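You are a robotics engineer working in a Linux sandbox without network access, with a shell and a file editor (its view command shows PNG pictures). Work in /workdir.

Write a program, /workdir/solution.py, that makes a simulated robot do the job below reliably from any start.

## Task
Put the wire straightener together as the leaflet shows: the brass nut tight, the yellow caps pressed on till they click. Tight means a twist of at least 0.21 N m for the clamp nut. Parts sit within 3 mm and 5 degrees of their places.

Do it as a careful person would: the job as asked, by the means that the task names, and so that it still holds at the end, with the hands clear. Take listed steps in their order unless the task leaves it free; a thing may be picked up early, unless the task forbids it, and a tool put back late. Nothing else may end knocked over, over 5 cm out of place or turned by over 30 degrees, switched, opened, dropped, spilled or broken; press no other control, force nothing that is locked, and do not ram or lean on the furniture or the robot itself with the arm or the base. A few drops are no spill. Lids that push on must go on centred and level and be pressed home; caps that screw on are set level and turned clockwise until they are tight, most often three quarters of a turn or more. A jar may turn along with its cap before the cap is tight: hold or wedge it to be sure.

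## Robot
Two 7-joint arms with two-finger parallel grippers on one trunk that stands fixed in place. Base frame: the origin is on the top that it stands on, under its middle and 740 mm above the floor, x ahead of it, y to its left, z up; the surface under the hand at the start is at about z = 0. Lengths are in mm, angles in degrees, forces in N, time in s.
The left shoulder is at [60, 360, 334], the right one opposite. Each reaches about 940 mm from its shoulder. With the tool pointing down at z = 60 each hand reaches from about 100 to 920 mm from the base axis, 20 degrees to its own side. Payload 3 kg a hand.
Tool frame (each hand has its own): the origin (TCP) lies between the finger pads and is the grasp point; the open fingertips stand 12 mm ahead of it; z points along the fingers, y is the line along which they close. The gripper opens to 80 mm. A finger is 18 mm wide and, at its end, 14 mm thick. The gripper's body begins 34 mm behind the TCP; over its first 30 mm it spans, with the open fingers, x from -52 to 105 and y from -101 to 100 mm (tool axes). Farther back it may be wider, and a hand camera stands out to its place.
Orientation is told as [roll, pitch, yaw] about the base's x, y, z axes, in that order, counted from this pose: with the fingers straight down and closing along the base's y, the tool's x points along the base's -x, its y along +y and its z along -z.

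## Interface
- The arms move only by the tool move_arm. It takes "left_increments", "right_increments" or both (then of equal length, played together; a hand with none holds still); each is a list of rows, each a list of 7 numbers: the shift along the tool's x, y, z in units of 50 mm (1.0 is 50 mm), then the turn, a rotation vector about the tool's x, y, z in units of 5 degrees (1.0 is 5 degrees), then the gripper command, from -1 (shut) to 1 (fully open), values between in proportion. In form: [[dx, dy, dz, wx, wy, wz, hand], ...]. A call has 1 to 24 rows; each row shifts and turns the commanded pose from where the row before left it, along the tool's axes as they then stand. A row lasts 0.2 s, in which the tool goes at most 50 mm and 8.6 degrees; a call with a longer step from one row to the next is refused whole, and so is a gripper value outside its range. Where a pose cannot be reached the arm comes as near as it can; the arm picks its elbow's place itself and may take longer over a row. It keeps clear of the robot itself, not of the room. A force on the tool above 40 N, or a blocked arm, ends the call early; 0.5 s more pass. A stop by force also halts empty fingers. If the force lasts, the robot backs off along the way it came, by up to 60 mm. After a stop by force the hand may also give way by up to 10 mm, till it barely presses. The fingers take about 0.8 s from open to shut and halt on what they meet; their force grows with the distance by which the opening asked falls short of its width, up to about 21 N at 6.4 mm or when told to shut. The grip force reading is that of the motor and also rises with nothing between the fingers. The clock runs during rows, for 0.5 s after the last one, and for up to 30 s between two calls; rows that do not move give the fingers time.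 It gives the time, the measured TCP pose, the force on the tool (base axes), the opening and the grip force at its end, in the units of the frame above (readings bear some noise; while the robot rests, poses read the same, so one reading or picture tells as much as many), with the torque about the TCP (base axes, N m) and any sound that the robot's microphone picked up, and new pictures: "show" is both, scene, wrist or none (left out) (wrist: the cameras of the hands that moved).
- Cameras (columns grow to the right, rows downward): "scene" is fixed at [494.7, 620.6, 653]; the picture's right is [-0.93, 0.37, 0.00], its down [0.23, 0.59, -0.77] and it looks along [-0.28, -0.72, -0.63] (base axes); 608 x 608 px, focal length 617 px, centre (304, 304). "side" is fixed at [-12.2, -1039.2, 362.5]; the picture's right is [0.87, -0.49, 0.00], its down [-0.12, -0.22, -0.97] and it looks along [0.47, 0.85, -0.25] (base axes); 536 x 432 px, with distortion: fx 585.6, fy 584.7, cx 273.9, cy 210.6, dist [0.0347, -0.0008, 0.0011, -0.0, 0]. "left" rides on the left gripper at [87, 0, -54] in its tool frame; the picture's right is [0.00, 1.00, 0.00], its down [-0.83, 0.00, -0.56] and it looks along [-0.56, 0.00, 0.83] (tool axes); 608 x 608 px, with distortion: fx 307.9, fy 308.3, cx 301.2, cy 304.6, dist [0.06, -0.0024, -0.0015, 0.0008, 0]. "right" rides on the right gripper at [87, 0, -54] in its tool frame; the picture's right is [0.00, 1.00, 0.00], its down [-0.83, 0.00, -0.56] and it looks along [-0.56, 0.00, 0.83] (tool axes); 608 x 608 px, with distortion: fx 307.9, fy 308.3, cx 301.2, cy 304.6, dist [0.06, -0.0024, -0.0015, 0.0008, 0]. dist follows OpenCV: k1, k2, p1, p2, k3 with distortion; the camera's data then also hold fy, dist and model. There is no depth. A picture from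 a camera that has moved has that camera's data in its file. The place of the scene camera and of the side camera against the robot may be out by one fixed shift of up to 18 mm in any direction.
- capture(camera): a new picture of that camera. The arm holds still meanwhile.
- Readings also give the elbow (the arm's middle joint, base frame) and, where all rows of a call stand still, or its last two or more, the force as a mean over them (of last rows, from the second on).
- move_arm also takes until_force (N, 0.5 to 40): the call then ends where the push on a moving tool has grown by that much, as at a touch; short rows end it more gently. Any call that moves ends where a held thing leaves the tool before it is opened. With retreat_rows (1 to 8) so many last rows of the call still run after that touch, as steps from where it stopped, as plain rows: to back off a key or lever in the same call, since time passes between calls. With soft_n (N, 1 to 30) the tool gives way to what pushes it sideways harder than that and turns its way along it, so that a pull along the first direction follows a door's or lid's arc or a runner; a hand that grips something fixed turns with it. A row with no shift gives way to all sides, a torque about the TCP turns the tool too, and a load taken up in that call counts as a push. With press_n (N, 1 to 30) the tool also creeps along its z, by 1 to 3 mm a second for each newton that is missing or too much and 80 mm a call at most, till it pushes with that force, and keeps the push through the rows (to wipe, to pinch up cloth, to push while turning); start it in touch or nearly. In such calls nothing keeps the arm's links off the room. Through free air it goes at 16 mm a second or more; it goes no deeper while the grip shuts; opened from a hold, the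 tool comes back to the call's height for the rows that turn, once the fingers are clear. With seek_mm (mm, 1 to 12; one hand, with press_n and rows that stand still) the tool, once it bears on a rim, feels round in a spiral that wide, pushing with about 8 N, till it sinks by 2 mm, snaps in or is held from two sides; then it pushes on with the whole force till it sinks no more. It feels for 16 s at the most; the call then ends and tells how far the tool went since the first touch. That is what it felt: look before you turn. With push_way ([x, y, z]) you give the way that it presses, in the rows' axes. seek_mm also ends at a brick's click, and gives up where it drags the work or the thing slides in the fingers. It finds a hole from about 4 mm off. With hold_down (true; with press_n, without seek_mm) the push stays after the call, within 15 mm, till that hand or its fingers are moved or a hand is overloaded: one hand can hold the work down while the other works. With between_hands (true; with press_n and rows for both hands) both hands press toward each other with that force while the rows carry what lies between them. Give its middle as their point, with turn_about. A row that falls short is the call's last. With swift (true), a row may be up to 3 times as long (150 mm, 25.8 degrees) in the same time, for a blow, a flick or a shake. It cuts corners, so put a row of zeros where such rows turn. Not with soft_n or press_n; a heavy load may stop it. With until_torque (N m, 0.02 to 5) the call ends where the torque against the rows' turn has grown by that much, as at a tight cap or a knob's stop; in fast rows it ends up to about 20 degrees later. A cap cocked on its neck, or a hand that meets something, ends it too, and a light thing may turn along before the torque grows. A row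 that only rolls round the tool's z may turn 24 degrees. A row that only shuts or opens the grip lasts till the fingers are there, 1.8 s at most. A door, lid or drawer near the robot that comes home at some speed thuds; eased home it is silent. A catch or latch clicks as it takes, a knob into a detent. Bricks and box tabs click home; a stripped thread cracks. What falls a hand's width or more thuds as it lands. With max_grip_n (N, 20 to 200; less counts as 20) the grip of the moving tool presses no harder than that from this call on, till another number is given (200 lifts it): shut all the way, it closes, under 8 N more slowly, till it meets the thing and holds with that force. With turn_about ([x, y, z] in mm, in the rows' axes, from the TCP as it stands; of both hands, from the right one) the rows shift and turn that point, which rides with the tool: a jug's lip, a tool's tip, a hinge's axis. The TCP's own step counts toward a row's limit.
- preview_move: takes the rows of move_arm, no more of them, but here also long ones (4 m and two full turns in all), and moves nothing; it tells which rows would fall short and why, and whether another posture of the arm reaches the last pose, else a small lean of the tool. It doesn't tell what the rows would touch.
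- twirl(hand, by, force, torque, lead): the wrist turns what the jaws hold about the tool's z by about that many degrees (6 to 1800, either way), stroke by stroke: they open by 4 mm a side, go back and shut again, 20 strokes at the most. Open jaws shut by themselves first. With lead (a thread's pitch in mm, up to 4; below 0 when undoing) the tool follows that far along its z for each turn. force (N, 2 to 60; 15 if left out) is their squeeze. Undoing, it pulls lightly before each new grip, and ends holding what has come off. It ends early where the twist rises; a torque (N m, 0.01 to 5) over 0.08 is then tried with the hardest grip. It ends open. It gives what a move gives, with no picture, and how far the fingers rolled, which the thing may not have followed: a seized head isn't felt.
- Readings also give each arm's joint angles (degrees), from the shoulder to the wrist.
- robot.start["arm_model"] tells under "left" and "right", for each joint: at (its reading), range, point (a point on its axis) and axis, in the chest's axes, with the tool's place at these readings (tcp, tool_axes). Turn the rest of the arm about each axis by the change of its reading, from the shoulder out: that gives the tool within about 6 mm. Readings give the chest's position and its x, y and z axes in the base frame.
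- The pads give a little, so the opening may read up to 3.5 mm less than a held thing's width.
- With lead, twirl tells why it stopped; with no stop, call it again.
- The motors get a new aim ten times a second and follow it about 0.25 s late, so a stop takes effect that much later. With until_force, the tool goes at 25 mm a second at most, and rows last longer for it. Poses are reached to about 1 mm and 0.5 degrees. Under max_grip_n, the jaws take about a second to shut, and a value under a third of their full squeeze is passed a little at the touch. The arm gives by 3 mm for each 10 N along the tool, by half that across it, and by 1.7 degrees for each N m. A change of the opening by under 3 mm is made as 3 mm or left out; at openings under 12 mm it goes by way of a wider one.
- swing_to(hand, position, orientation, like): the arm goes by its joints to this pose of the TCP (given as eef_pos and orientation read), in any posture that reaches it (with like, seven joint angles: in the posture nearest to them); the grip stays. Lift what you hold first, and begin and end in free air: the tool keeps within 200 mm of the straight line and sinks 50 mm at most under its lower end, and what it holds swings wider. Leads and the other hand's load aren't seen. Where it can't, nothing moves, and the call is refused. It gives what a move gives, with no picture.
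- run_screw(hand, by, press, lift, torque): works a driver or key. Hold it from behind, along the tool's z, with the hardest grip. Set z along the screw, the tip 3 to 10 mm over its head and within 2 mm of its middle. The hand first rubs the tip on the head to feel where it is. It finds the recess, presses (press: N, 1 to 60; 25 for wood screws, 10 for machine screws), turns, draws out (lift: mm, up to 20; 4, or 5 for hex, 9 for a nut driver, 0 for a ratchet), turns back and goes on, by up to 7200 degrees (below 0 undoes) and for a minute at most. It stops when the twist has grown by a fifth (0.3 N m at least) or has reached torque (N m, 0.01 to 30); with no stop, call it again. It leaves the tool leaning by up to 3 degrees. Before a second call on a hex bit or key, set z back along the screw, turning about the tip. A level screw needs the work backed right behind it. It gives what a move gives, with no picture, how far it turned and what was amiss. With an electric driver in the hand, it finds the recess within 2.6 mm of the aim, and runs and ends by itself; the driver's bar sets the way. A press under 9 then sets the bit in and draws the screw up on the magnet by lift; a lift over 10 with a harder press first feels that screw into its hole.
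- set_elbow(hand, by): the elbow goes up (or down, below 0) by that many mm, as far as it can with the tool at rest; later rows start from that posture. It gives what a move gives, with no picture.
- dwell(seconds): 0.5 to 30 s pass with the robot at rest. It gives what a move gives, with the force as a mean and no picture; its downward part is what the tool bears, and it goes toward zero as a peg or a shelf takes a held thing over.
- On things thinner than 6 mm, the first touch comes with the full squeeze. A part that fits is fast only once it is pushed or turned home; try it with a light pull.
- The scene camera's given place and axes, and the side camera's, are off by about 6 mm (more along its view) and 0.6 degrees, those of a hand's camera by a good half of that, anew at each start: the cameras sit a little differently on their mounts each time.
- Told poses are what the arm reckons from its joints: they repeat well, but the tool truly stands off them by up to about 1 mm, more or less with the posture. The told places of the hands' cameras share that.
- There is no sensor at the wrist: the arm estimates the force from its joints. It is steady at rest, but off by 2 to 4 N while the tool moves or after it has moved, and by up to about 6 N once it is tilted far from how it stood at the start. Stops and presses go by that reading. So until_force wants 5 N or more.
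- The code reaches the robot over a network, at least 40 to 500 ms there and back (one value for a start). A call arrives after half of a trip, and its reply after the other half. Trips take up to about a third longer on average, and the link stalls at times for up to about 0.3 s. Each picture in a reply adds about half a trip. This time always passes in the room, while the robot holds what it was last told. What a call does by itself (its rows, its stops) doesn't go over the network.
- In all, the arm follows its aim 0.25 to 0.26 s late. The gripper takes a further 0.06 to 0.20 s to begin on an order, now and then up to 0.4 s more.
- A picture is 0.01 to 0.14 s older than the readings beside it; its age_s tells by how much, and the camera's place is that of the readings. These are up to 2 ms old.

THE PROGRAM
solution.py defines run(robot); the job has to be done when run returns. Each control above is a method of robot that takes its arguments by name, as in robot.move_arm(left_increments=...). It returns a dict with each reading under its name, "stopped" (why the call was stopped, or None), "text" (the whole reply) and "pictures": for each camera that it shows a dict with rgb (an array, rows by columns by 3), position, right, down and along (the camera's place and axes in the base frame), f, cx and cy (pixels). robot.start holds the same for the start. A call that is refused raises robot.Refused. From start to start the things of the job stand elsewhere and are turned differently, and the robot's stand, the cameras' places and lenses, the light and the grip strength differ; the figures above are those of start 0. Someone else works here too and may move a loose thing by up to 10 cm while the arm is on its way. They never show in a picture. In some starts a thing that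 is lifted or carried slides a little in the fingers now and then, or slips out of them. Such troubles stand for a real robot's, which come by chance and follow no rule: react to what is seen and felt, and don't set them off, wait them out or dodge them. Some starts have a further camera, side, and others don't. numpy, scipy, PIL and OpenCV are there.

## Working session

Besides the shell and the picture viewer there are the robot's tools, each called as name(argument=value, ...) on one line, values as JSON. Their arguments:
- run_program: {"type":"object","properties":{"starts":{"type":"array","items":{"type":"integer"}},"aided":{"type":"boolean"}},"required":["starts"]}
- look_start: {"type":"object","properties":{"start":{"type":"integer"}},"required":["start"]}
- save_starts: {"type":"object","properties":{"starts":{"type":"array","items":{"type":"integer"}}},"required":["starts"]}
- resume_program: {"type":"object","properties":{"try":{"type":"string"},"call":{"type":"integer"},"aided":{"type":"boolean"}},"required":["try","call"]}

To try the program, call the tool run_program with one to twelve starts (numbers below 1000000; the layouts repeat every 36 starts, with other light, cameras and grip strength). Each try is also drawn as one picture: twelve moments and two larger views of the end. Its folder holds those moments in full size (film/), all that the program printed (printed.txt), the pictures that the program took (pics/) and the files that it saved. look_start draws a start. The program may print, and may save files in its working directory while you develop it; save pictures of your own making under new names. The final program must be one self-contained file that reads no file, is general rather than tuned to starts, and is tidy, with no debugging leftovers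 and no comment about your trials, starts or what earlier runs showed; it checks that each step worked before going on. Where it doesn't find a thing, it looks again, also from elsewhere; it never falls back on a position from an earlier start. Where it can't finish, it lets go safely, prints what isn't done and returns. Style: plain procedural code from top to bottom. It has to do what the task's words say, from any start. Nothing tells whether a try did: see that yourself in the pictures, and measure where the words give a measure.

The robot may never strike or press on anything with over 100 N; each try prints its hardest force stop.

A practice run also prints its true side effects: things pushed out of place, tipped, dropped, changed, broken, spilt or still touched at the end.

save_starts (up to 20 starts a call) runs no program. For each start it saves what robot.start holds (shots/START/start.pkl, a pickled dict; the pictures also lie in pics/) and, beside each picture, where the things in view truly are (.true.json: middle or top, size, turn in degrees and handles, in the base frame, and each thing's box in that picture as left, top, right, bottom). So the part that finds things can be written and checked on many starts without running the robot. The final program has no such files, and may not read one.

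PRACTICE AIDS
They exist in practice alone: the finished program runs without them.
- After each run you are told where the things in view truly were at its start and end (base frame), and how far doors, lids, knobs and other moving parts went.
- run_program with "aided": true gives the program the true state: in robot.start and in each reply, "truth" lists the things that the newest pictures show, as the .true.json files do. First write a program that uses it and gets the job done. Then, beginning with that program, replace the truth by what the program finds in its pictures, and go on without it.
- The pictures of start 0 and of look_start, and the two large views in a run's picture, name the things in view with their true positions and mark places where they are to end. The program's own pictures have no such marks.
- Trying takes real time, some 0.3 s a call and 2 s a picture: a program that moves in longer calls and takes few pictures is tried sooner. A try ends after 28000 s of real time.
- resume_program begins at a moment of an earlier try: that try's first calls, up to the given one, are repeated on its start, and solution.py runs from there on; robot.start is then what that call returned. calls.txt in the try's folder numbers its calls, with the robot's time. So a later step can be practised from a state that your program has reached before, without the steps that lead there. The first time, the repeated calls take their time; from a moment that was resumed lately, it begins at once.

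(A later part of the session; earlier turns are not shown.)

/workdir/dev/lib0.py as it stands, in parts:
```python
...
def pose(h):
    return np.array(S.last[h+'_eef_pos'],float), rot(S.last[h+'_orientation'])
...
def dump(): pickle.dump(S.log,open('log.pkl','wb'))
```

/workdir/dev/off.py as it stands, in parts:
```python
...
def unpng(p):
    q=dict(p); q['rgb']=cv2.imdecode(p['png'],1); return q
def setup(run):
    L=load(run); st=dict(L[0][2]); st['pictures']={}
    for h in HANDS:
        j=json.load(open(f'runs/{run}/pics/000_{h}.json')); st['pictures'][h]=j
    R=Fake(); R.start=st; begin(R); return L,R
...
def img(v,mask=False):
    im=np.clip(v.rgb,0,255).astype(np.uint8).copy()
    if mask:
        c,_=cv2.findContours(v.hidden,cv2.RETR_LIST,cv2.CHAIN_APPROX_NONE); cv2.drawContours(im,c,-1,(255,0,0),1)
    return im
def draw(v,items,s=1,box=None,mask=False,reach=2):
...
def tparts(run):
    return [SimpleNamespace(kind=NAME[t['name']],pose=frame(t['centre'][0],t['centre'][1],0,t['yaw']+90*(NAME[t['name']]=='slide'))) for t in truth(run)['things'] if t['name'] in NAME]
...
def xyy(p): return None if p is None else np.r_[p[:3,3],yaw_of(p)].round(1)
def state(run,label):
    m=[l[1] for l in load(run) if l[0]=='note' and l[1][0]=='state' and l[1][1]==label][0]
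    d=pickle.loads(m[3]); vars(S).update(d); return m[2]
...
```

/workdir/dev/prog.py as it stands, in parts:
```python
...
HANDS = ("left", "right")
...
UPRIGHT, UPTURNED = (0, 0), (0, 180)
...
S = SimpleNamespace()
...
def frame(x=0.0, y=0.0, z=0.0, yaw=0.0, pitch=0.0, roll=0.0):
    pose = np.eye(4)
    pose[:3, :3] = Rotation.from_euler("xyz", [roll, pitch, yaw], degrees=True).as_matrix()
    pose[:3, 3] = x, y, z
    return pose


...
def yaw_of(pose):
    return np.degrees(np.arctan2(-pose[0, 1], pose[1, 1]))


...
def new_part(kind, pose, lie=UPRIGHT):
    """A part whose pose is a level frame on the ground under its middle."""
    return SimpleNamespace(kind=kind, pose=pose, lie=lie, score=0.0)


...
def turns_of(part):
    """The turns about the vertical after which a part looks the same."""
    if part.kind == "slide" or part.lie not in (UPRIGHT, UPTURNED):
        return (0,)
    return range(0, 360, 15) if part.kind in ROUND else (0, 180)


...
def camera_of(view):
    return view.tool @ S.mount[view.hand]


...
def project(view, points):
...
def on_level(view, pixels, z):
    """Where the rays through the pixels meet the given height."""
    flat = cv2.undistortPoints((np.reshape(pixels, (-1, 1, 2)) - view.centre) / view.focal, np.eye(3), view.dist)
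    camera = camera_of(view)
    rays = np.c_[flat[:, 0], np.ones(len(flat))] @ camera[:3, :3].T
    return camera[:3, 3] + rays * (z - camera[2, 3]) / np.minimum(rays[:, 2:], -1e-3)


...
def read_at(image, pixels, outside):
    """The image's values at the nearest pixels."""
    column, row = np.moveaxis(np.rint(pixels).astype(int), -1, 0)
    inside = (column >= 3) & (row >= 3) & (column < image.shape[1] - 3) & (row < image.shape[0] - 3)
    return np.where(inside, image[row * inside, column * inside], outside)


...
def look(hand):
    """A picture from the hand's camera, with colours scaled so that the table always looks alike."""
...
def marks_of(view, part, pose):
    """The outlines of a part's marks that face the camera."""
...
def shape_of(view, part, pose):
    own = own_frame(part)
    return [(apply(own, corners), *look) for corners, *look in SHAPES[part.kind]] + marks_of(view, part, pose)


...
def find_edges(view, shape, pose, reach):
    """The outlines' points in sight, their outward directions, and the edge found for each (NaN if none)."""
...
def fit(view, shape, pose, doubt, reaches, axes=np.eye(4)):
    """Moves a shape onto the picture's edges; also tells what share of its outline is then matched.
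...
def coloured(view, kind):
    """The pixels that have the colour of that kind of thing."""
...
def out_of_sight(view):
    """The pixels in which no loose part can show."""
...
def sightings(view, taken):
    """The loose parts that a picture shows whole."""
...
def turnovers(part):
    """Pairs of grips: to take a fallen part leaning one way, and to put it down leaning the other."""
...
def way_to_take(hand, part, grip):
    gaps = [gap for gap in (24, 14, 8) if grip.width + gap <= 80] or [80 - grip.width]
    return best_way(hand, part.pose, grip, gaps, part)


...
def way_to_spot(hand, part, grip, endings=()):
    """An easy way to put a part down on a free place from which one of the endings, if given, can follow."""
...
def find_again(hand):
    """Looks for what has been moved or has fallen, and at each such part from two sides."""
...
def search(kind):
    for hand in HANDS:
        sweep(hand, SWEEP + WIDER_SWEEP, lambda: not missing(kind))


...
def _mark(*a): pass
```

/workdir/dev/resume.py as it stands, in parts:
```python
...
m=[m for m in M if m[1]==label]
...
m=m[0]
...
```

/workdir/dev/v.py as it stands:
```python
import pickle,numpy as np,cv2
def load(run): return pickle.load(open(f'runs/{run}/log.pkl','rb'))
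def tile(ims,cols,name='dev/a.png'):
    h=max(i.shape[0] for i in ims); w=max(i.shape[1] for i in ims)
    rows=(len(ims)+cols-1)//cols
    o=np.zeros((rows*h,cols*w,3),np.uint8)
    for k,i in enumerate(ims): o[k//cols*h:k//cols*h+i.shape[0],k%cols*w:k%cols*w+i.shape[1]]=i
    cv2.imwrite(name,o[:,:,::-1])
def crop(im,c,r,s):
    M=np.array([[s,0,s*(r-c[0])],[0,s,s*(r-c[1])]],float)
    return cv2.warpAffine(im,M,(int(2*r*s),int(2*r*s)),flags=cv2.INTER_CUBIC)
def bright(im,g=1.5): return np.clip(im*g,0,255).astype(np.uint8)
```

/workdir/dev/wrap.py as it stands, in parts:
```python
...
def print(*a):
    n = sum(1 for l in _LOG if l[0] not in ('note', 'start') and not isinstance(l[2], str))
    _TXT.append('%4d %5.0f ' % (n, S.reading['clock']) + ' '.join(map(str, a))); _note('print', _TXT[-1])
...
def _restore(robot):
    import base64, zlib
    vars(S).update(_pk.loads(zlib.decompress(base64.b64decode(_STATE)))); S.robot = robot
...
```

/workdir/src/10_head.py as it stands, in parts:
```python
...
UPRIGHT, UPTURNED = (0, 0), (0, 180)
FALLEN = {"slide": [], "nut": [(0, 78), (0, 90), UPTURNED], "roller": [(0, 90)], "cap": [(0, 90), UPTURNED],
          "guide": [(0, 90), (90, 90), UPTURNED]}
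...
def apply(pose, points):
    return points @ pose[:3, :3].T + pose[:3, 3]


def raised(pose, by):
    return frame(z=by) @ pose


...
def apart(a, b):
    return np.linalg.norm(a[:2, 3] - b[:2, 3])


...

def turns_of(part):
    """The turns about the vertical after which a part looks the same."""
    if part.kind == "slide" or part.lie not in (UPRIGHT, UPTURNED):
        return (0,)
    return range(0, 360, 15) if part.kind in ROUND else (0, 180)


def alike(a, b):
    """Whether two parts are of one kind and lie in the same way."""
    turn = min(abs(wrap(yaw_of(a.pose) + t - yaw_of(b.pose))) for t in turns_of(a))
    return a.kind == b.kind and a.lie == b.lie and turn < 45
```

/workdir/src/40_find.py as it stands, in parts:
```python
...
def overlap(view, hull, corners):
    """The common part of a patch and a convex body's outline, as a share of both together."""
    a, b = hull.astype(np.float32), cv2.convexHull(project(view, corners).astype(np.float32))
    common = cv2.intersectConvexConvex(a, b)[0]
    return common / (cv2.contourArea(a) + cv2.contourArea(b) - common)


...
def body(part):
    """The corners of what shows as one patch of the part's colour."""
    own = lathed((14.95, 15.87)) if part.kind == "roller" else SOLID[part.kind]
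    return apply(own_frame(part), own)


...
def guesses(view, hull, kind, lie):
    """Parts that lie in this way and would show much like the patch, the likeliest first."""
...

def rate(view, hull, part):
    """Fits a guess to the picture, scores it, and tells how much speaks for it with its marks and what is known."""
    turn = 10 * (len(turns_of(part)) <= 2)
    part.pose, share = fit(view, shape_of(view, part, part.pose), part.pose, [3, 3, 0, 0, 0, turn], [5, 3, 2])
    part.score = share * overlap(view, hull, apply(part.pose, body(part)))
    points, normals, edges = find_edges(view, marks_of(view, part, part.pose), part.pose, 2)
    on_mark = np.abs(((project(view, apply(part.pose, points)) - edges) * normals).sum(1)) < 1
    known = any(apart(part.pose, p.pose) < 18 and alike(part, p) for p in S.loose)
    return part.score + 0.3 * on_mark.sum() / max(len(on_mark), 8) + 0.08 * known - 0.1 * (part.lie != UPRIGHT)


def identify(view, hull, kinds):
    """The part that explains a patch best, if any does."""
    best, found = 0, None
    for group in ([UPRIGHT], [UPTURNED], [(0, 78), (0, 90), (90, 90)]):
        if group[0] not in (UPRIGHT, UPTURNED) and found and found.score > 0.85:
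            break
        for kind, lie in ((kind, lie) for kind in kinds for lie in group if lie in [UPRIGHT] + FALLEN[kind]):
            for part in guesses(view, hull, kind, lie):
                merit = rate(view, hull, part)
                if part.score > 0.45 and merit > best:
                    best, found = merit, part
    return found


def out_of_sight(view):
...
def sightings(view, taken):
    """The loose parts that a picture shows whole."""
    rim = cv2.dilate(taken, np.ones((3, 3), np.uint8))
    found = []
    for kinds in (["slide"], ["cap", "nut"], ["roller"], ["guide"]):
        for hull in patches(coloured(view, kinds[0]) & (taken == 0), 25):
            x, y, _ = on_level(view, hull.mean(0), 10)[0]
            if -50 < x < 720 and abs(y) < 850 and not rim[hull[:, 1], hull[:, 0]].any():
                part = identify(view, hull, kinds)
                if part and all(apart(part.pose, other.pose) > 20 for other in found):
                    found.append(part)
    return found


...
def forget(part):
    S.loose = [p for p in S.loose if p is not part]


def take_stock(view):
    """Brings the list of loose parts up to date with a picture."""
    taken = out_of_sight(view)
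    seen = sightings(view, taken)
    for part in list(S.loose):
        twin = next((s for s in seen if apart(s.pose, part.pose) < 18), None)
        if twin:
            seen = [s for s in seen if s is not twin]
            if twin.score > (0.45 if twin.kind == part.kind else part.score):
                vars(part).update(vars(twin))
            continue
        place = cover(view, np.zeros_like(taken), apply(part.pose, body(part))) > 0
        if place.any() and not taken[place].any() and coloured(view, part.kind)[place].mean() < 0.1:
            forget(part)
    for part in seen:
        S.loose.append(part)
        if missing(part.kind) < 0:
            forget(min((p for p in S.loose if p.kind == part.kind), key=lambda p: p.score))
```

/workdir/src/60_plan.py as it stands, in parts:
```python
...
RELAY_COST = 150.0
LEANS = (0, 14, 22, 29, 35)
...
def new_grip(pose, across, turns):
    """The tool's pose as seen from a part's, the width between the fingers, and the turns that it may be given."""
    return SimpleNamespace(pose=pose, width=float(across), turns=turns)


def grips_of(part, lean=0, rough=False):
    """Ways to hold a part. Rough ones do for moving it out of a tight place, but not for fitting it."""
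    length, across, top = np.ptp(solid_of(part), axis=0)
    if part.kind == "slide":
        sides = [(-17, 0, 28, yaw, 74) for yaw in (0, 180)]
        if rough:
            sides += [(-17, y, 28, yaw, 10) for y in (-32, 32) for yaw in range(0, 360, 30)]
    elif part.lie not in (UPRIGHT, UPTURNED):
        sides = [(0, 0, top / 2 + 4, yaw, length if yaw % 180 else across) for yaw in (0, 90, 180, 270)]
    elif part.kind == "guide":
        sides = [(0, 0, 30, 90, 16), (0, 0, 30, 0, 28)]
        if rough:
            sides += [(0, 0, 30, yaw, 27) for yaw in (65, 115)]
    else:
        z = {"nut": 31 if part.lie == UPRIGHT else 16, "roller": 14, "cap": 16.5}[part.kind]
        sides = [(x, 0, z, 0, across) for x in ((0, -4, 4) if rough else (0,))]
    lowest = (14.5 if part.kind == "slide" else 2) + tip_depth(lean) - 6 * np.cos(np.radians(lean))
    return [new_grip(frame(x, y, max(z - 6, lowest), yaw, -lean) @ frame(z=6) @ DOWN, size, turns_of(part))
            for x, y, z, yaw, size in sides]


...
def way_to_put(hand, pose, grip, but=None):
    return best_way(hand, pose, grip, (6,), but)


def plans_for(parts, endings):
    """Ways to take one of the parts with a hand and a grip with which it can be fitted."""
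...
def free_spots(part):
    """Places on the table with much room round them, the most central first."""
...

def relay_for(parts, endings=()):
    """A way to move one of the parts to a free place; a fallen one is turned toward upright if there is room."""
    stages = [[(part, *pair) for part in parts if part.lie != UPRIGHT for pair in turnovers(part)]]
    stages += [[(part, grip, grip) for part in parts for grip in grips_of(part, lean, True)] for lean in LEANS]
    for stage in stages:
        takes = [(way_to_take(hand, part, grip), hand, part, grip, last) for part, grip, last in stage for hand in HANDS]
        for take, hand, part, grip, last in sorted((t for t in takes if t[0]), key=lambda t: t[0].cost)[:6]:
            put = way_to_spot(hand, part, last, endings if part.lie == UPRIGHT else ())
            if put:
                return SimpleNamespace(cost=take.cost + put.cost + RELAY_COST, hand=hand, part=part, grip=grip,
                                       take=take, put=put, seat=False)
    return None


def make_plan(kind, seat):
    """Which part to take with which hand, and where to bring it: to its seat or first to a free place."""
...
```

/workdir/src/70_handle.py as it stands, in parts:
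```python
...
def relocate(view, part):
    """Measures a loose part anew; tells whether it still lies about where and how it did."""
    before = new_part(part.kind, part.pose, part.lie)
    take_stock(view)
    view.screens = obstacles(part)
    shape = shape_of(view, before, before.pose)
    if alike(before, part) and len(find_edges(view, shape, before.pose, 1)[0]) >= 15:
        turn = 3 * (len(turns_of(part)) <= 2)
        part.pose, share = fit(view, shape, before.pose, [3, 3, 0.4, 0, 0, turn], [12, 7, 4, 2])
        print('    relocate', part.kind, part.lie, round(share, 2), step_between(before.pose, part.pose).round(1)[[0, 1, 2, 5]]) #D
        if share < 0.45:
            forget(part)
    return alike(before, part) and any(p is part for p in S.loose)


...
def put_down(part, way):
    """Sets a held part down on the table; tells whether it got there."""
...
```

```bash
cd /workdir && export OMP_NUM_THREADS=1; head -30 runs/026_start20/dbg.txt | cut -c1-150; cat >> dev/off.py <<'E'
def rview_all(run,parent):
    """all views of a resumed run, numbered as in dbg.txt, with the state of the parent's survey"""
    L,R=setup(parent); state(parent,'step0'); S.wariness=2
    for p in S.loose: p.lie=UPRIGHT
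    n=0; out={}
    for name,kw,r in load(run)[1:]:
        if name=='note' or isinstance(r,str): continue
        n+=1
        if name=='capture' and kw['camera'] in HANDS:
            R.capture=lambda camera,r=r:{'pictures':{camera:unpng(r['pictures'][camera])}}
            v=look(kw['camera']); v.reading=S.reading; out[n]=v
        elif 'left_eef_pos' in r: S.reading=r
    return out
E
cat > /tmp/a.py <<'E'
import sys; sys.path.insert(0,'dev')
from off import *
V=rview_all('026_start20','025_start20'); pickle.dump((V,{k:v for k,v in vars(S).items() if k!='robot'}),open('/tmp/V26.pkl','wb'))
ims=[]
for c,after in (((183,3,20),103),((456,4,20),103),((436,70,15),216),((441,-80,8),297)):
    L=[(np.linalg.norm(camera_of(v)[:3,3]-c),n) for n,v in V.items() if n>=after and read_at(v.hidden,project(v,np.array([c],float)),1)[0]==0]
    for d,n in sorted(L)[:4]:
        v=V[n]; u=project(v,np.array([c],float))[0]; im=crop(img(v),u,d and 308*45/d,250/(2*308*45/d))[:248,:248].copy(); cv2.putText(im,'%d %d'%(n,d),(3,14),0,.5,(255,0,0)); ims.append(bright(im,1.3))
tile(ims,4)
E
python3 /tmp/a.py
```

```text
   0   140 no way cap
   0   140 no way cap
   0   140 topple roller (0, 0) right 21 20 [443.  -6.  32.]
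   8   160     relocate roller (0, 0) 0.97 [-2.6 -0.5 -0.1 -0. ]
  10   166     relocate roller (0, 0) 0.94 [-0.1  0.3  0.  -0. ]
  12   171     grip 38.8 39.9
  19   181     in hand 0.79 [-0.   0.3 -0.2  0.   0.  -0. ] 38.8
  21   187     put -0.9 0.2
  49   236     looked round {'roller': 2}
  66   267     looked round {}
  66   267     found roller (0, 0) [441. 368.   0.] 0 0.93
  78   289     looked round {}
  78   289     found roller (0, 0) [212. 108.   0.] 0 0.96
  78   289 topple roller (0, 0) left 12 40 [200.   7.  32.]
  90   316     grip 39.1 40.4
  98   328     in hand 0.42 [-1.7 -0.2 -2.8  0.  -6.6  0. ] 39.1
 100   336       ! stopped in row 5 (left hand): the force on the tool changed by as much as was asked; the commanded pose now li []
 100   336     put -3.8 4.8
 131   387     looked round {}
 141   406     looked round {}
 141   406     found nut (0, 90) [ 454. -398.    0.] -57 0.53
 158   435     looked round {}
 158   435     found cap (0, 0) [ 398. -125.    0.] 0 0.83
 171   456     looked round {}
 171   456     found roller (0, 90) [454.   3.   0.] -56 0.71
 185   480     looked round {}
 185   480     found roller (0, 90) [183.   1.   0.] -94 0.82
 185   480 topple nut (0, 0) right 10 22 [440.  80.  17.]
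 197   503     relocate nut (0, 0) 0.64 [-0.1  0.  -0.   0. ]
 199   509     relocate nut (0, 0) 0.87 [0.4 0.5 0.2 0. ]
```

View /workdir/dev/a.png

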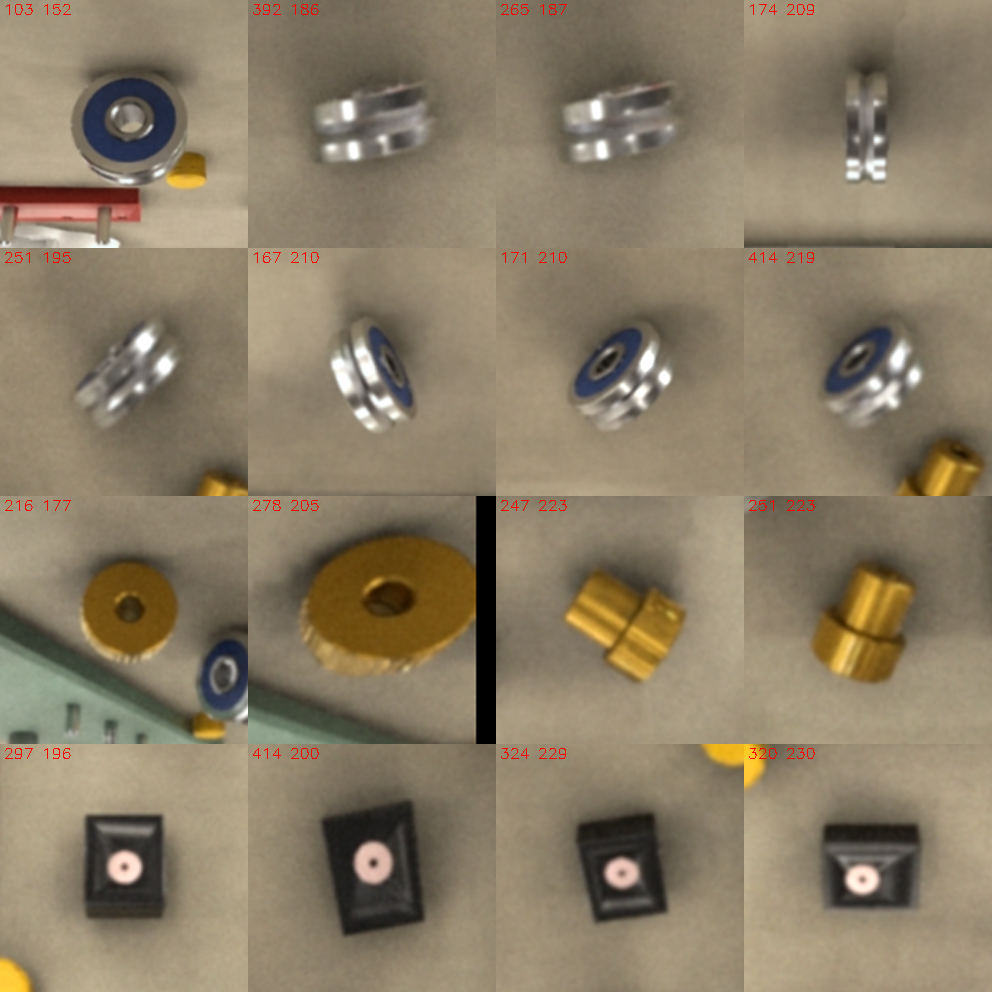

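```bash
cd /workdir && export OMP_NUM_THREADS=1; cat > /tmp/a.py <<'E'
import sys; sys.path.insert(0,'dev')
from off import *
V,st=pickle.load(open('/tmp/V26.pkl','rb')); vars(S).update(st)
base=[(p.kind,p.pose[:2,3],UPRIGHT) for p in tparts('x_start20')]
def T(n):
    t=list(base)
    def mv(a,b,lie,after):
        if n>after[0]:
            i=min(range(len(t)),key=lambda i:np.linalg.norm(t[i][1]-a)); k=t[i][0]; t.pop(i)
            if n>after[1]: t.append((k,np.array(b),lie))
    mv((440,95),(456,4),(0,90),(12,21)); mv((441,368),(183,3),(0,90),(90,100)); mv((422,-334),(436,70),(0,78),(201,213)); mv((360,167),(441,-80),(0,90),(282,294))
    return t
for n,v in V.items():
    S.reading=v.reading; S.loose=[]; t=T(n); t0=time.time(); seen=sightings(v,out_of_sight(v)); out=[]
    cam=camera_of(v)[:3,3]
    for s in seen:
        k,c,lie=min(t,key=lambda x:np.linalg.norm(x[1]-s.pose[:2,3])); e=np.linalg.norm(c-s.pose[:2,3]); d=np.linalg.norm(cam-s.pose[:3,3])
        if k!=s.kind or e>6 or lie!=s.lie or lie!=UPRIGHT: out.append('%s%s%s e%.0f d%.0f el%.0f s%.2f y%.0f'%('' if k==s.kind and lie==s.lie and e<6 else '!'+k[0]+':',s.kind[0],s.lie[1],e,d,np.degrees(np.arcsin(cam[2]/d)),s.score,yaw_of(s.pose)))
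    for k,c,lie in t:
        p=np.array([[*c,15.]]); d=np.linalg.norm(cam-p)
        if lie!=UPRIGHT and d<300 and read_at(v.hidden,project(v,p),1)[0]==0 and not any(np.linalg.norm(c-s.pose[:2,3])<12 for s in seen): out.append('MISS %s d%.0f'%(k,d))
    print(n,len(seen),'%.1fs'%(time.time()-t0),' | '.join(out))
E
python3 /tmp/a.py
```

```text
8 1 0.2s 
10 1 0.5s 
19 1 0.8s 
24 3 1.3s r90 e1 d170 el32 s0.80 y-58 | !g:g90 e3 d348 el15 s0.75 y-62
31 2 0.2s 
35 5 1.2s 
42 3 0.4s 
46 3 0.7s 
54 2 0.6s 
58 3 1.0s 
66 11 2.7s r90 e2 d560 el32 s0.64 y124
74 5 1.2s 
78 4 1.5s 
86 3 0.6s 
88 3 1.3s 
98 5 1.2s !c:c0 e7 d603 el10 s0.54 y-0 | !c:c0 e9 d585 el10 s0.59 y-0 | !n:n78 e3 d546 el11 s0.45 y-66
103 6 1.6s !c:n90 e42 d601 el8 s0.53 y-57 | r90 e2 d163 el31 s0.80 y89
112 8 2.0s r90 e2 d475 el38 s0.54 y120 | MISS roller d300
123 4 1.2s MISS roller d289
131 8 1.8s !c:c90 e5 d459 el40 s0.59 y16 | r90 e1 d432 el43 s0.78 y118 | r90 e0 d334 el62 s0.80 y88
137 2 0.4s 
141 6 1.4s r90 e2 d556 el22 s0.71 y-56 | r90 e2 d609 el20 s0.82 y-94
148 2 0.2s MISS roller d280
158 5 1.1s r90 e1 d318 el38 s0.83 y-59
167 1 0.2s MISS roller d215
171 3 0.7s r90 e1 d228 el59 s0.85 y-60
174 5 1.5s MISS roller d214
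185 4 0.9s r90 e1 d228 el59 s0.90 y-90
197 4 0.4s 
199 2 0.1s 
211 4 1.0s r90 e2 d235 el24 s0.81 y122 | !r:g90 e27 d428 el13 s0.52 y-145
216 3 1.3s r90 e1 d232 el23 s0.72 y121 | !r:g90 e33 d431 el12 s0.58 y28 | MISS nut d178
225 4 1.9s !n:n90 e2 d322 el72 s0.53 y54 | r90 e0 d344 el63 s0.69 y118
229 5 1.4s n78 e1 d313 el78 s0.75 y55 | MISS roller d292
235 4 1.0s n78 e1 d347 el62 s0.63 y56 | r90 e1 d383 el53 s0.59 y122
239 5 1.6s n78 e1 d336 el74 s0.62 y60
247 3 1.1s n78 e1 d236 el61 s0.69 y61 | r90 e1 d255 el54 s0.85 y119
251 3 0.8s n78 e1 d236 el61 s0.52 y55 | MISS roller d201
257 6 1.5s !c:c90 e3 d457 el42 s0.83 y167 | n78 e1 d328 el69 s0.54 y56 | r90 e1 d359 el59 s0.54 y123 | r90 e2 d426 el46 s0.61 y90
261 5 1.3s r90 e0 d247 el57 s0.80 y89
265 4 1.4s MISS roller d192
273 9 2.4s !n:n90 e2 d420 el47 s0.51 y43 | r90 e2 d459 el42 s0.69 y116 | r90 e1 d376 el54 s0.70 y92
278 2 0.8s !r:g90 e27 d433 el14 s0.50 y-137 | MISS nut d206
280 1 0.7s 
292 3 0.9s !n:n90 e0 d299 el41 s0.57 y64 | r90 e1 d255 el51 s0.81 y-58
297 4 1.2s !n:n90 e1 d291 el41 s0.63 y64 | r90 e1 d247 el51 s0.78 y-58 | g90 e1 d205 el70 s0.75 y-90
301 5 1.1s n78 e2 d404 el49 s0.50 y57 | g90 e0 d340 el64 s0.76 y-90
305 8 2.3s r90 e2 d480 el40 s0.72 y-93 | g90 e1 d367 el57 s0.85 y-91
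312 4 0.7s g90 e1 d308 el83 s0.90 y-90
317 6 1.1s n78 e1 d405 el53 s0.47 y58 | r90 e1 d368 el61 s0.61 y-58 | g90 e1 d339 el72 s0.70 y-90
320 3 0.9s !n:n90 e1 d278 el48 s0.61 y58 | g90 e1 d237 el60 s0.62 y-90 | MISS roller d247
324 7 2.6s !n:n90 e2 d335 el38 s0.60 y65 | r90 e1 d288 el46 s0.74 y-59 | g90 e1 d237 el61 s0.89 y-91
328 3 0.6s r90 e1 d243 el58 s0.70 y-90
333 4 0.9s !r:r0 e1 d290 el45 s0.73 y-0
340 6 1.3s !c:c90 e9 d566 el33 s0.79 y174 | !c:c90 e3 d402 el50 s0.52 y-146 | g90 e2 d414 el48 s0.60 y-90 | MISS roller d293
349 5 1.6s g90 e1 d372 el60 s0.53 y-90
353 7 1.9s r90 e1 d375 el49 s0.54 y-92 | g90 e1 d328 el60 s0.82 y-90
359 6 1.3s g90 e1 d325 el61 s0.87 y-90
367 2 0.6s 
374 2 0.2s 
378 4 1.0s 
384 6 1.2s g90 e2 d531 el33 s0.58 y-89
388 6 1.2s r90 e0 d247 el57 s0.78 y89 | g90 e2 d444 el28 s0.52 y-94
392 3 1.1s MISS roller d192
400 8 2.3s n78 e0 d423 el46 s0.48 y53 | r90 e1 d462 el42 s0.67 y123 | r90 e1 d377 el54 s0.68 y92 | g90 e2 d498 el38 s0.61 y-84
410 3 0.9s n78 e1 d239 el60 s0.47 y58 | g90 e1 d244 el58 s0.86 y-90 | MISS roller d225
414 4 1.3s r90 e1 d237 el60 s0.63 y-59 | g90 e1 d208 el81 s0.77 y-90 | MISS nut d264
```

```bash
cd /workdir && export OMP_NUM_THREADS=1; cat > /tmp/b.py <<'E'
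import sys; sys.path.insert(0,'dev')
from off import *
V,st=pickle.load(open('/tmp/V26.pkl','rb')); vars(S).update(st)
S.loose=[]
for kind,lie in (('cap',UPRIGHT),('cap',(0,90)),('cap',UPTURNED),('nut',(0,78)),('guide',(0,90)),('guide',(90,90))):
    for yaw in (0,90,180,-90):
        p=new_part(kind,frame(440,-80,0,yaw),lie); out=[]
        for g,l in turnovers(p):
            for h in HANDS:
                w=way_to_take(h,p,g); out.append('%s%s'%(h[0],w and round(w.cost)))
            out.append('z%.0f/%.0f'%(g.pose[2,3],l.pose[2,3]))
            if yaw==0:
                for h in HANDS: w=way_to_spot(h,p,l); out.append('put%s'%(w and round(w.cost)))
        print(kind,lie,yaw,*out)
        if len(turns_of(p))>2: break
E
python3 /tmp/b.py
```

```text
cap (0, 0) 0 l38 r27 z17/20 put33 put15 l23 r40 z17/24 put24 put24
cap (0, 90) 0 lNone rNone z20/17 put34 put17 lNone rNone z17/17 put23 put24
cap (0, 90) 90 l31 r48 z20/17 lNone rNone z17/17
cap (0, 90) 180 lNone rNone z20/17 lNone rNone z17/17
cap (0, 90) -90 l40 r26 z20/17 l22 r40 z17/17
cap (0, 180) 0 l38 r27 z17/20 put33 put15 l23 r40 z17/24 put24 put24
nut (0, 78) 0 lNone rNone z17/28 put32 put13 lNone rNone z17/28 put20 put19
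nut (0, 78) 90 l30 r46 z17/28 lNone rNone z17/28
nut (0, 78) 180 lNone rNone z17/28 lNone rNone z17/28
nut (0, 78) -90 l41 r27 z17/28 l23 r40 z17/28
guide (0, 90) 0 lNone rNone z17/26 put31 put13 lNone rNone z17/30 put21 put20
guide (0, 90) 90 l39 r56 z17/26 lNone rNone z17/30
guide (0, 90) 180 lNone rNone z17/26 lNone rNone z17/30
guide (0, 90) -90 l41 r27 z17/26 l23 r41 z17/30
guide (90, 90) 0 lNone rNone z17/22 put32 put14 lNone rNone z17/24 put22 put22
guide (90, 90) 90 lNone rNone z17/22 lNone rNone z17/24
guide (90, 90) 180 lNone rNone z17/22 lNone rNone z17/24
guide (90, 90) -90 l41 r27 z17/22 l23 r40 z17/24
```

```bash
cd /workdir && export OMP_NUM_THREADS=1; cat > /tmp/a.py <<'E'
import sys; sys.path.insert(0,'dev')
from off import *
V,st=pickle.load(open('/tmp/V26.pkl','rb')); vars(S).update(st)
ims=[]
for n,kind,lie,c in [(n,'nut',(0,78),(436,71,0,57)) for n in (216,247,251,278,410,414)]+[(n,'roller',(0,90),(456,4,0,-58)) for n in (167,)]+[(320,'guide',(0,90),(441,-80,0,-90))]:
    v=V[n]; S.reading=v.reading; p=new_part(kind,frame(*c),lie); sh=shape_of(v,p,p.pose)
    pose,s=fit(v,sh,p.pose,[3,3,0,0,0,10],[5,3,2]); print(n,xyy(pose),round(s,2))
    im=draw(v,[(sh,pose)],3,42,True); m=cv2.resize((coloured(v,kind)*255).astype(np.uint8),None,fx=3,fy=3,interpolation=0)
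    ims.append(bright(im,1.2))
tile(ims,4)
E
python3 /tmp/a.py
```

```text
216 [436.6  70.3   0.   57.7] 0.77
247 [435.3  70.6   0.   61.9] 0.69
251 [436.3  68.9   0.   58.8] 0.55
278 [436.3  70.7   0.   58.4] 0.8
410 [436.8  69.5   0.   58.7] 0.52
414 [436.1  68.8   0.   55.3] 0.48
167 [456.6   4.3   0.  -59.9] 0.72
320 [440.5 -79.4   0.  -91.1] 0.74
```

View /workdir/dev/a.png

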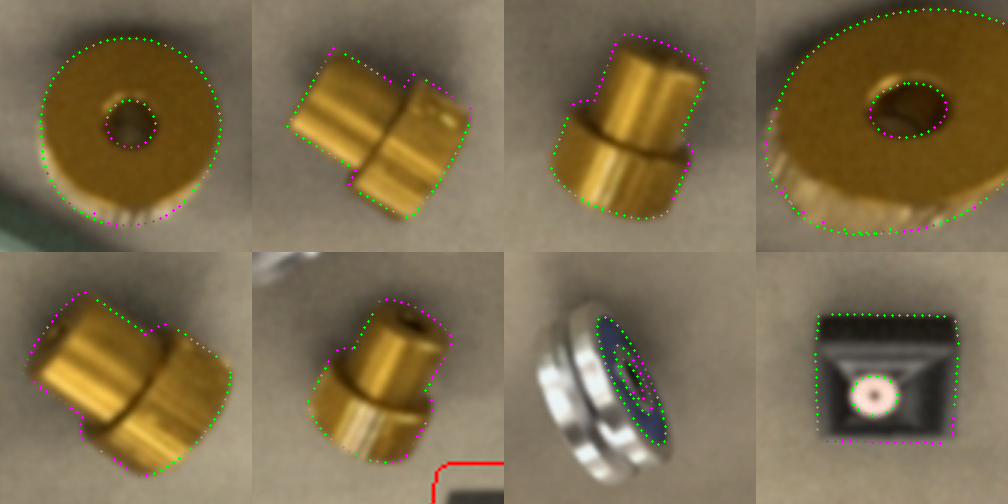

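```bash
cd /workdir && export OMP_NUM_THREADS=1; cat > dev/ed.py <<'E'
def sub(f,a,b):
    f='src/'+f; s=open(f).read(); assert s.count(a)==1,(f,a[:60],s.count(a)); open(f,'w').write(s.replace(a,b))
def fn(f,name,new):
    """replace the top-level function by new text"""
    import re
    f='src/'+f; s=open(f).read(); m=re.search(r'^def %s\(.*?(?=\n\n\n|\Z)'%name,s,re.S|re.M); assert m,name
    tail=s[m.end():]; open(f,'w').write(s[:m.start()]+new.strip('\n')+(tail if tail else '\n'))
E
python3 - <<'E'
import sys; sys.path.insert(0,'dev')
from ed import *
sub('10_head.py','"nut": [(0, 78), (0, 90), UPTURNED]','"nut": [(0, 78), UPTURNED]')
sub('10_head.py','''def turns_of(part):
    """The turns about the vertical after which a part looks the same."""
    if part.kind == "slide" or part.lie not in (UPRIGHT, UPTURNED):''','''def on_its_side(lie):
    return lie not in (UPRIGHT, UPTURNED)


def turns_of(part):
    """The turns about the vertical after which a part looks the same."""
    if part.kind == "slide" or on_its_side(part.lie):''')
sub('60_plan.py','elif part.lie not in (UPRIGHT, UPTURNED):','elif on_its_side(part.lie):')
fn('40_find.py','rate','''
def rate(view, hull, part):
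    """Fits a guess to the picture and scores it; tells how much speaks for it, with its marks and what is known."""
    turn = 10 * (len(turns_of(part)) <= 2)
    part.pose, share = fit(view, shape_of(view, part, part.pose), part.pose, [3, 3, 0, 0, 0, turn], [5, 3, 2])
    part.score = share * overlap(view, hull, apply(part.pose, body(part)))
    points, normals, edges = find_edges(view, marks_of(view, part, part.pose), part.pose, 2)
    on_mark = np.abs(((project(view, apply(part.pose, points)) - edges) * normals).sum(1)) < 1
    known = any(apart(part.pose, p.pose) < 18 and alike(part, p) for p in S.loose)
    far = np.linalg.norm(camera_of(view)[:3, 3] - part.pose[:3, 3]) > 380
    odd = 0 if part.lie == UPRIGHT else 0.4 if far and not known else 0.1
    return part.score + 0.3 * on_mark.sum() / max(len(on_mark), 8) + 0.08 * known - odd
''')
fn('40_find.py','identify','''
def identify(view, hull, kinds):
    """The part that explains a patch best, if any does."""
    best, found = 0.3, None
    lies = [(kind, lie) for kind in kinds for lie in [UPRIGHT] + FALLEN[kind]]
    for kind, lie in sorted(lies, key=lambda entry: on_its_side(entry[1])):
        if on_its_side(lie) and found and found.score > 0.85:
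            break
        for part in guesses(view, hull, kind, lie):
            merit = rate(view, hull, part)
            if part.score > (0.45 if lie == UPRIGHT else 0.4) and merit > best:
                best, found = merit, part
    return found
''')
sub('40_find.py','''            x, y, _ = on_level(view, hull.mean(0), 10)[0]
            if -50 < x < 720 and abs(y) < 850 and not rim[hull[:, 1], hull[:, 0]].any():''','''            x, y, _ = on_level(view, hull.mean(0), 10)[0]
            steep = np.hypot(x - eye[0], y - eye[1]) < 2.8 * eye[2]
            if steep and -50 < x < 720 and abs(y) < 850 and not rim[hull[:, 1], hull[:, 0]].any():''')
sub('40_find.py','''    found = []
    for kinds in''','''    eye = camera_of(view)[:3, 3]
    found = []
    for kinds in''')
sub('40_find.py','''        if place.any() and not taken[place].any() and coloured(view, part.kind)[place].mean() < 0.1:
            forget(part)''','''        in_sight = place.any() and not taken[place].any() and shape_of(view, part, part.pose)
        if in_sight and coloured(view, part.kind)[place].mean() < 0.1:
            forget(part)''')
sub('70_handle.py','if share < 0.45:','if share < (0.45 if part.lie == UPRIGHT else 0.35):')
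fn('60_plan.py','way_to_spot','''
def can_go_on(part, endings):
    """Whether a part could be fitted from where it stands, or turned over from where it lies."""
    if part.lie == UPRIGHT:
        return not endings or any(plan.cost < RELAY_COST for plan in plans_for([part], endings))
    ways = (way_to_take(hand, part, grip) for grip, _ in turnovers(part) for hand in HANDS)
    return any(way and way.cost < 90 for way in ways)


def way_to_spot(hand, part, grip, lie=UPRIGHT, endings=()):
    """An easy way to put a part down on a free place from which the work can go on, once it lies there as told."""
    grip = new_grip(grip.pose, grip.width, (0,))
    for x, y in free_spots(part)[:80:4]:
        ways = [(way_to_put(hand, frame(x, y, 0, yaw), grip, part), yaw) for yaw in range(0, 360, 30)]
        for way, yaw in sorted((w for w in ways if w[0] and w[0].cost < 90), key=lambda w: w[0].cost):
            there = new_part(part.kind, frame(x, y, 0, yaw), lie)
            if can_go_on(there, endings):
                return way
            if len(turns_of(there)) > 2:
                break
    return None
''')
fn('60_plan.py','relay_for','''
def relay_for(parts, endings=()):
    """A way to move one of the parts to a free place; a fallen one is turned toward upright if there is room."""
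    stages = [[(part, first, last, UPRIGHT if on_its_side(part.lie) else FALLEN[part.kind][0])
               for part in parts if part.lie != UPRIGHT for first, last in turnovers(part)]]
    stages += [[(part, grip, grip, part.lie) for part in parts for grip in grips_of(part, lean, True)] for lean in LEANS]
    for stage in stages:
        takes = [(way_to_take(hand, *entry[:2]), hand, *entry) for entry in stage for hand in HANDS]
        for take, hand, part, first, last, lie in sorted((t for t in takes if t[0]), key=lambda t: t[0].cost)[:6]:
            put = way_to_spot(hand, part, last, lie, endings)
            if put:
                return SimpleNamespace(cost=take.cost + put.cost + RELAY_COST, hand=hand, part=part, grip=first,
                                       take=take, put=put, seat=False)
    return None
''')
E
cat > dev/t10.py <<'E'
def _fix():
    S.wariness=2.0
    for p in S.loose+S.fitted+S.held:
        if not hasattr(p,'lie'): p.lie=UPRIGHT
def _do(plan,blind=False):
    global relocate
    keep=relocate
    if blind: relocate=lambda v,p:True
    ok=take(plan); relocate=keep
    if not ok: print('take failed'); S.held=[]; return None
    put_down(plan.part,plan.put)
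    known=list(S.loose); find_again(plan.hand)
    new=[p for p in S.loose if all(p is not k for k in known) and p.kind==plan.part.kind]
    return new[0] if new else None
def topple(part,flip=False,spin=0):
    for k in range(2):
        pose=part.pose
        part.pose=part.pose@frame(yaw=180*flip)
        pairs=turnovers(part)
        if spin: pairs=[(new_grip(frame(yaw=90)@a.pose,16,a.turns),new_grip(raised(b.pose,6),16,(0,))) for a,b in pairs]
        takes=[(way_to_take(h,part,g),h,g,l) for g,l in pairs for h in HANDS]
        for tk,h,g,l in sorted((t for t in takes if t[0]),key=lambda t:t[0].cost):
            put=way_to_spot(h,part,l,(0,90) if part.lie==UPRIGHT and part.kind!='nut' else (0,78) if part.lie==UPRIGHT else UPRIGHT)
            if put:
                print('topple',part.kind,part.lie,h,round(tk.cost),round(put.cost),put.line[0][:3,3].round())
                return _do(SimpleNamespace(hand=h,part=part,grip=g,take=tk,put=put),flip)
        part.pose=pose
        print('no way',part.kind)
        if k: return None
        for h in HANDS:
            g=grips_of(part)[0]; tk=way_to_take(h,part,g); put=tk and way_to_spot(h,part,g,(0,90) if part.lie==UPRIGHT else part.lie)
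            if put: break
        else: return None
        part=_do(SimpleNamespace(hand=h,part=part,grip=g,take=tk,put=put))
        if part is None: return None
def pick(kind):
    c=[p for p in S.loose if p.kind==kind and p.lie==UPRIGHT]
    return min(c,key=lambda p:np.hypot(p.pose[0,3]-330,0.3*p.pose[1,3]))
E
cat > /tmp/t.py <<'E'
def run(robot):
    _restore(robot); _fix()
    for kind,n in (('cap',2),('cap',1),('nut',2),('guide',2)):
        p=topple(pick(kind))
        if p and n>1: p=topple(p,True)
    topple(pick('guide'),spin=1)
    _mark('end')
E
python3 dev/resume.py 025_start20 step0 dev/t10.py /tmp/t.py
```

```text
call 90
```

resume_program(try="025_start20", call=90)

```text
start 20: the program ran to its end; ended at 676 s after 284 calls; force stops 0; side effects: none; picture: runs/027_start20/film.png
truly, at the start (base frame, mm): roller slide middle [116.0, -169.0, 19.0], turned 177.0 degrees; grooved roller middle [212.0, 108.0, 8.0], turned -90.0 degrees; grooved roller middle [211.0, 245.0, 8.0], turned -65.0 degrees; grooved roller middle [344.0, 310.0, 8.0], turned 155.0 degrees; grooved roller middle [441.0, 368.0, 8.0], turned -91.0 degrees; grooved roller middle [440.0, 95.0, 8.0], turned 109.0 degrees; wire guide middle [360.0, 167.0, 17.0], turned -153.0 degrees; wire guide middle [478.0, 309.0, 17.0], turned 66.0 degrees; clamp nut middle [422.0, -334.0, 18.0], turned -31.0 degrees; stud cap middle [206.0, -86.0, 8.0], turned -148.0 degrees; stud cap middle [413.0, -393.0, 8.0], turned -81.0 degrees; stud cap middle [304.0, -441.0, 8.0], turned 24.0 degrees; stud cap middle [364.0, -253.0, 8.0], turned -139.0 degrees; stud cap middle [398.0, -125.0, 8.0], turned 128.0 degrees; leaflet middle [631.0, -67.0, 133.0], turned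 -91.0 degrees
truly, at the end (base frame, mm): roller slide middle [116.0, -169.0, 19.0], turned 177.0 degrees; grooved roller middle [212.0, 108.0, 8.0], turned -90.0 degrees; grooved roller middle [211.0, 245.0, 8.0], turned -65.0 degrees; grooved roller middle [344.0, 310.0, 8.0], turned 155.0 degrees; grooved roller middle [441.0, 368.0, 8.0], turned -91.0 degrees; grooved roller middle [440.0, 95.0, 8.0], turned 109.0 degrees; wire guide middle [139.0, 20.0, 14.0], turned -5.0 degrees; wire guide middle [340.0, 160.0, 14.0], turned -90.0 degrees; clamp nut middle [187.0, 15.0, 16.0], turned -9.0 degrees; stud cap middle [206.0, -86.0, 8.0], turned -148.0 degrees; stud cap middle [413.0, -393.0, 8.0], turned -81.0 degrees; stud cap middle [304.0, -441.0, 8.0], turned 24.0 degrees; stud cap middle [364.0, -253.0, 8.0], turned -139.0 degrees; stud cap middle [440.0, -80.0, 8.0], turned 147.0 degrees; leaflet middle [631.0, -67.0, 133.0], turned -91.0 degrees
 284   675     found guide (90, 90) [340. 160.   0.] 0 0.91 real 418 s, cpu 65 s
```

```bash
cd /workdir && grep -v "looked round {}\|  ! stopped in row" runs/027_start20/dbg.txt | cut -c1-130
```

```text
   0   140 no way cap
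   5   153     relocate cap (0, 0) 0.97 [-1.3 -1.6 -0.  -0. ]
   7   157     relocate cap (0, 0) 1.0 [-0.1  0.2 -0.1 -0. ]
   9   162     grip 20.9 39.6
  14   168     in hand 0.96 [ 0.  -0.2  0.6 -0.   0.  -0. ] 20.9
  16   174     put 0.2 -0.6
  28   191     found cap (0, 0) [440.   1.   0.] 0 0.96
  28   191 topple cap (0, 0) left 25 33 [440. -68.  20.]
  40   216     relocate cap (0, 0) 1.0 [ 0.6 -0.8 -0.   0. ]
  42   220     relocate cap (0, 0) 0.89 [ 0.6 -1.  -0.2  0. ]
  44   224     grip 20.9 39.9
  54   239     in hand 0.7 [ 3.  -0.1 -1.2  0.  -0.2  0. ] 20.9
  56   246     put 1.4 3.0
  67   263     found cap (0, 90) [440. -59.   0.] -88 0.94
  67   263 topple cap (0, 90) left 29 23 [440. -88.  17.]
  81   290     grip 20.9 40.4
  87   299     in hand 0.86 [-0.  -0.3  0.2  0.  -0.  -0. ] 20.9
  89   306     put 1.4 -0.1
 101   323     found cap (0, 180) [440. -80.   0.] 0 0.95
 101   323 topple cap (0, 0) right 16 23 [ 440. -172.   20.]
 113   352     relocate cap (0, 0) 0.91 [ 0.3 -1.8 -0.2  0. ]
 115   357     not as thought cap (0, 180)
 116   359 take failed
 116   359 topple nut (0, 0) right 10 51 [180.  20.  17.]
 125   378     relocate nut (0, 0) 0.61 [-0.5  0.1 -0.   0. ]
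 127   383     relocate nut (0, 0) 0.88 [0.2 0.1 0.  0. ]
 129   388     grip 30.8 40.0
 139   404     in hand 0.65 [-0.   0.3  0.9  0.   0.   0. ] 30.8
 141   411     put 0.7 -0.7
 160   444     found nut (0, 78) [185.   9.   0.] 82 0.53
 160   444 topple nut (0, 78) left 29 36 [440.   0.  28.]
 175   473     grip 22.4 40.1
 177   476 take failed
 177   476 topple guide (0, 0) left 14 57 [180.  24.  17.]
 186   493     relocate guide (0, 0) 1.0 [-1.1  1.2  0.  -0.4]
 188   499     relocate guide (0, 0) 0.83 [-0.5 -0.   0.1  1.4]
 190   504     grip 28.1 40.1
 198   517     in hand 0.72 [-0.8  0.   1.  -0.   4.4  0. ] 28.1
 199   522     put 30.4 -1.9
 224   567     found nut (0, 78) [188.  16.   0.] 81 0.65
 248   608     found guide (90, 90) [139.  20.   0.] 85 0.71
 248   608 no way guide
 248   608 topple guide (0, 0) left 15 35 [346. 160.  23.]
 257   626     relocate guide (0, 0) 0.99 [-0.  -1.1 -0.   1.7]
 259   630     relocate guide (0, 0) 0.83 [ 1.4 -0.9  0.1 -5.2]
 261   634     grip 16.0 39.8
 270   648     in hand 0.99 [-0.  -0.3  0.1 -0.   0.   0. ] 16.0
 272   657     put 1.0 0.0
 284   675     found guide (90, 90) [340. 160.   0.] 0 0.91
```

```bash
cd /workdir && export OMP_NUM_THREADS=1; cat > /tmp/a.py <<'E'
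import sys; sys.path.insert(0,'dev')
from off import *
V=rview_all('027_start20','025_start20'); pickle.dump((V,{k:v for k,v in vars(S).items() if k!='robot'}),open('/tmp/V27.pkl','wb')); print(list(V))
ims=[]; S.loose=[]
for n in (59,63,67,92,97,101,113,115):
    if n not in V: continue
    v=V[n]; S.reading=v.reading; seen=[s for s in sightings(v,out_of_sight(v)) if s.kind=='cap']
    p=min(seen,key=lambda s:np.linalg.norm(s.pose[:3,3]-camera_of(v)[:3,3])); print(n,p.lie,xyy(p.pose),round(p.score,2))
    ims.append(bright(draw(v,[(shape_of(v,p,p.pose),p.pose)],3,42,True),1.))
tile(ims,4)
E
python3 /tmp/a.py
```

```text
[5, 7, 14, 20, 24, 28, 40, 42, 54, 59, 63, 67, 77, 79, 87, 92, 97, 101, 113, 115, 125, 127, 139, 144, 154, 156, 160, 171, 173, 186, 188, 198, 202, 211, 213, 224, 239, 248, 257, 259, 270, 275, 278, 280, 284]
59 (0, 90) [439.9 -59.5   0.  -90.5] 0.95
63 (0, 90) [440.7 -59.7   0.   95.1] 0.85
67 (0, 90) [439.8 -59.    0.  -88.4] 0.94
92 (0, 180) [440.2 -80.4   0.   -0. ] 0.85
97 (0, 180) [441.3 -80.6   0.   -0. ] 0.92
101 (0, 180) [440.5 -79.7   0.   -0. ] 0.95
113 (0, 0) [ 365.7 -253.7    0.    -0. ] 0.77
115 (0, 180) [ 365.7 -253.3    0.    -0. ] 0.6
```

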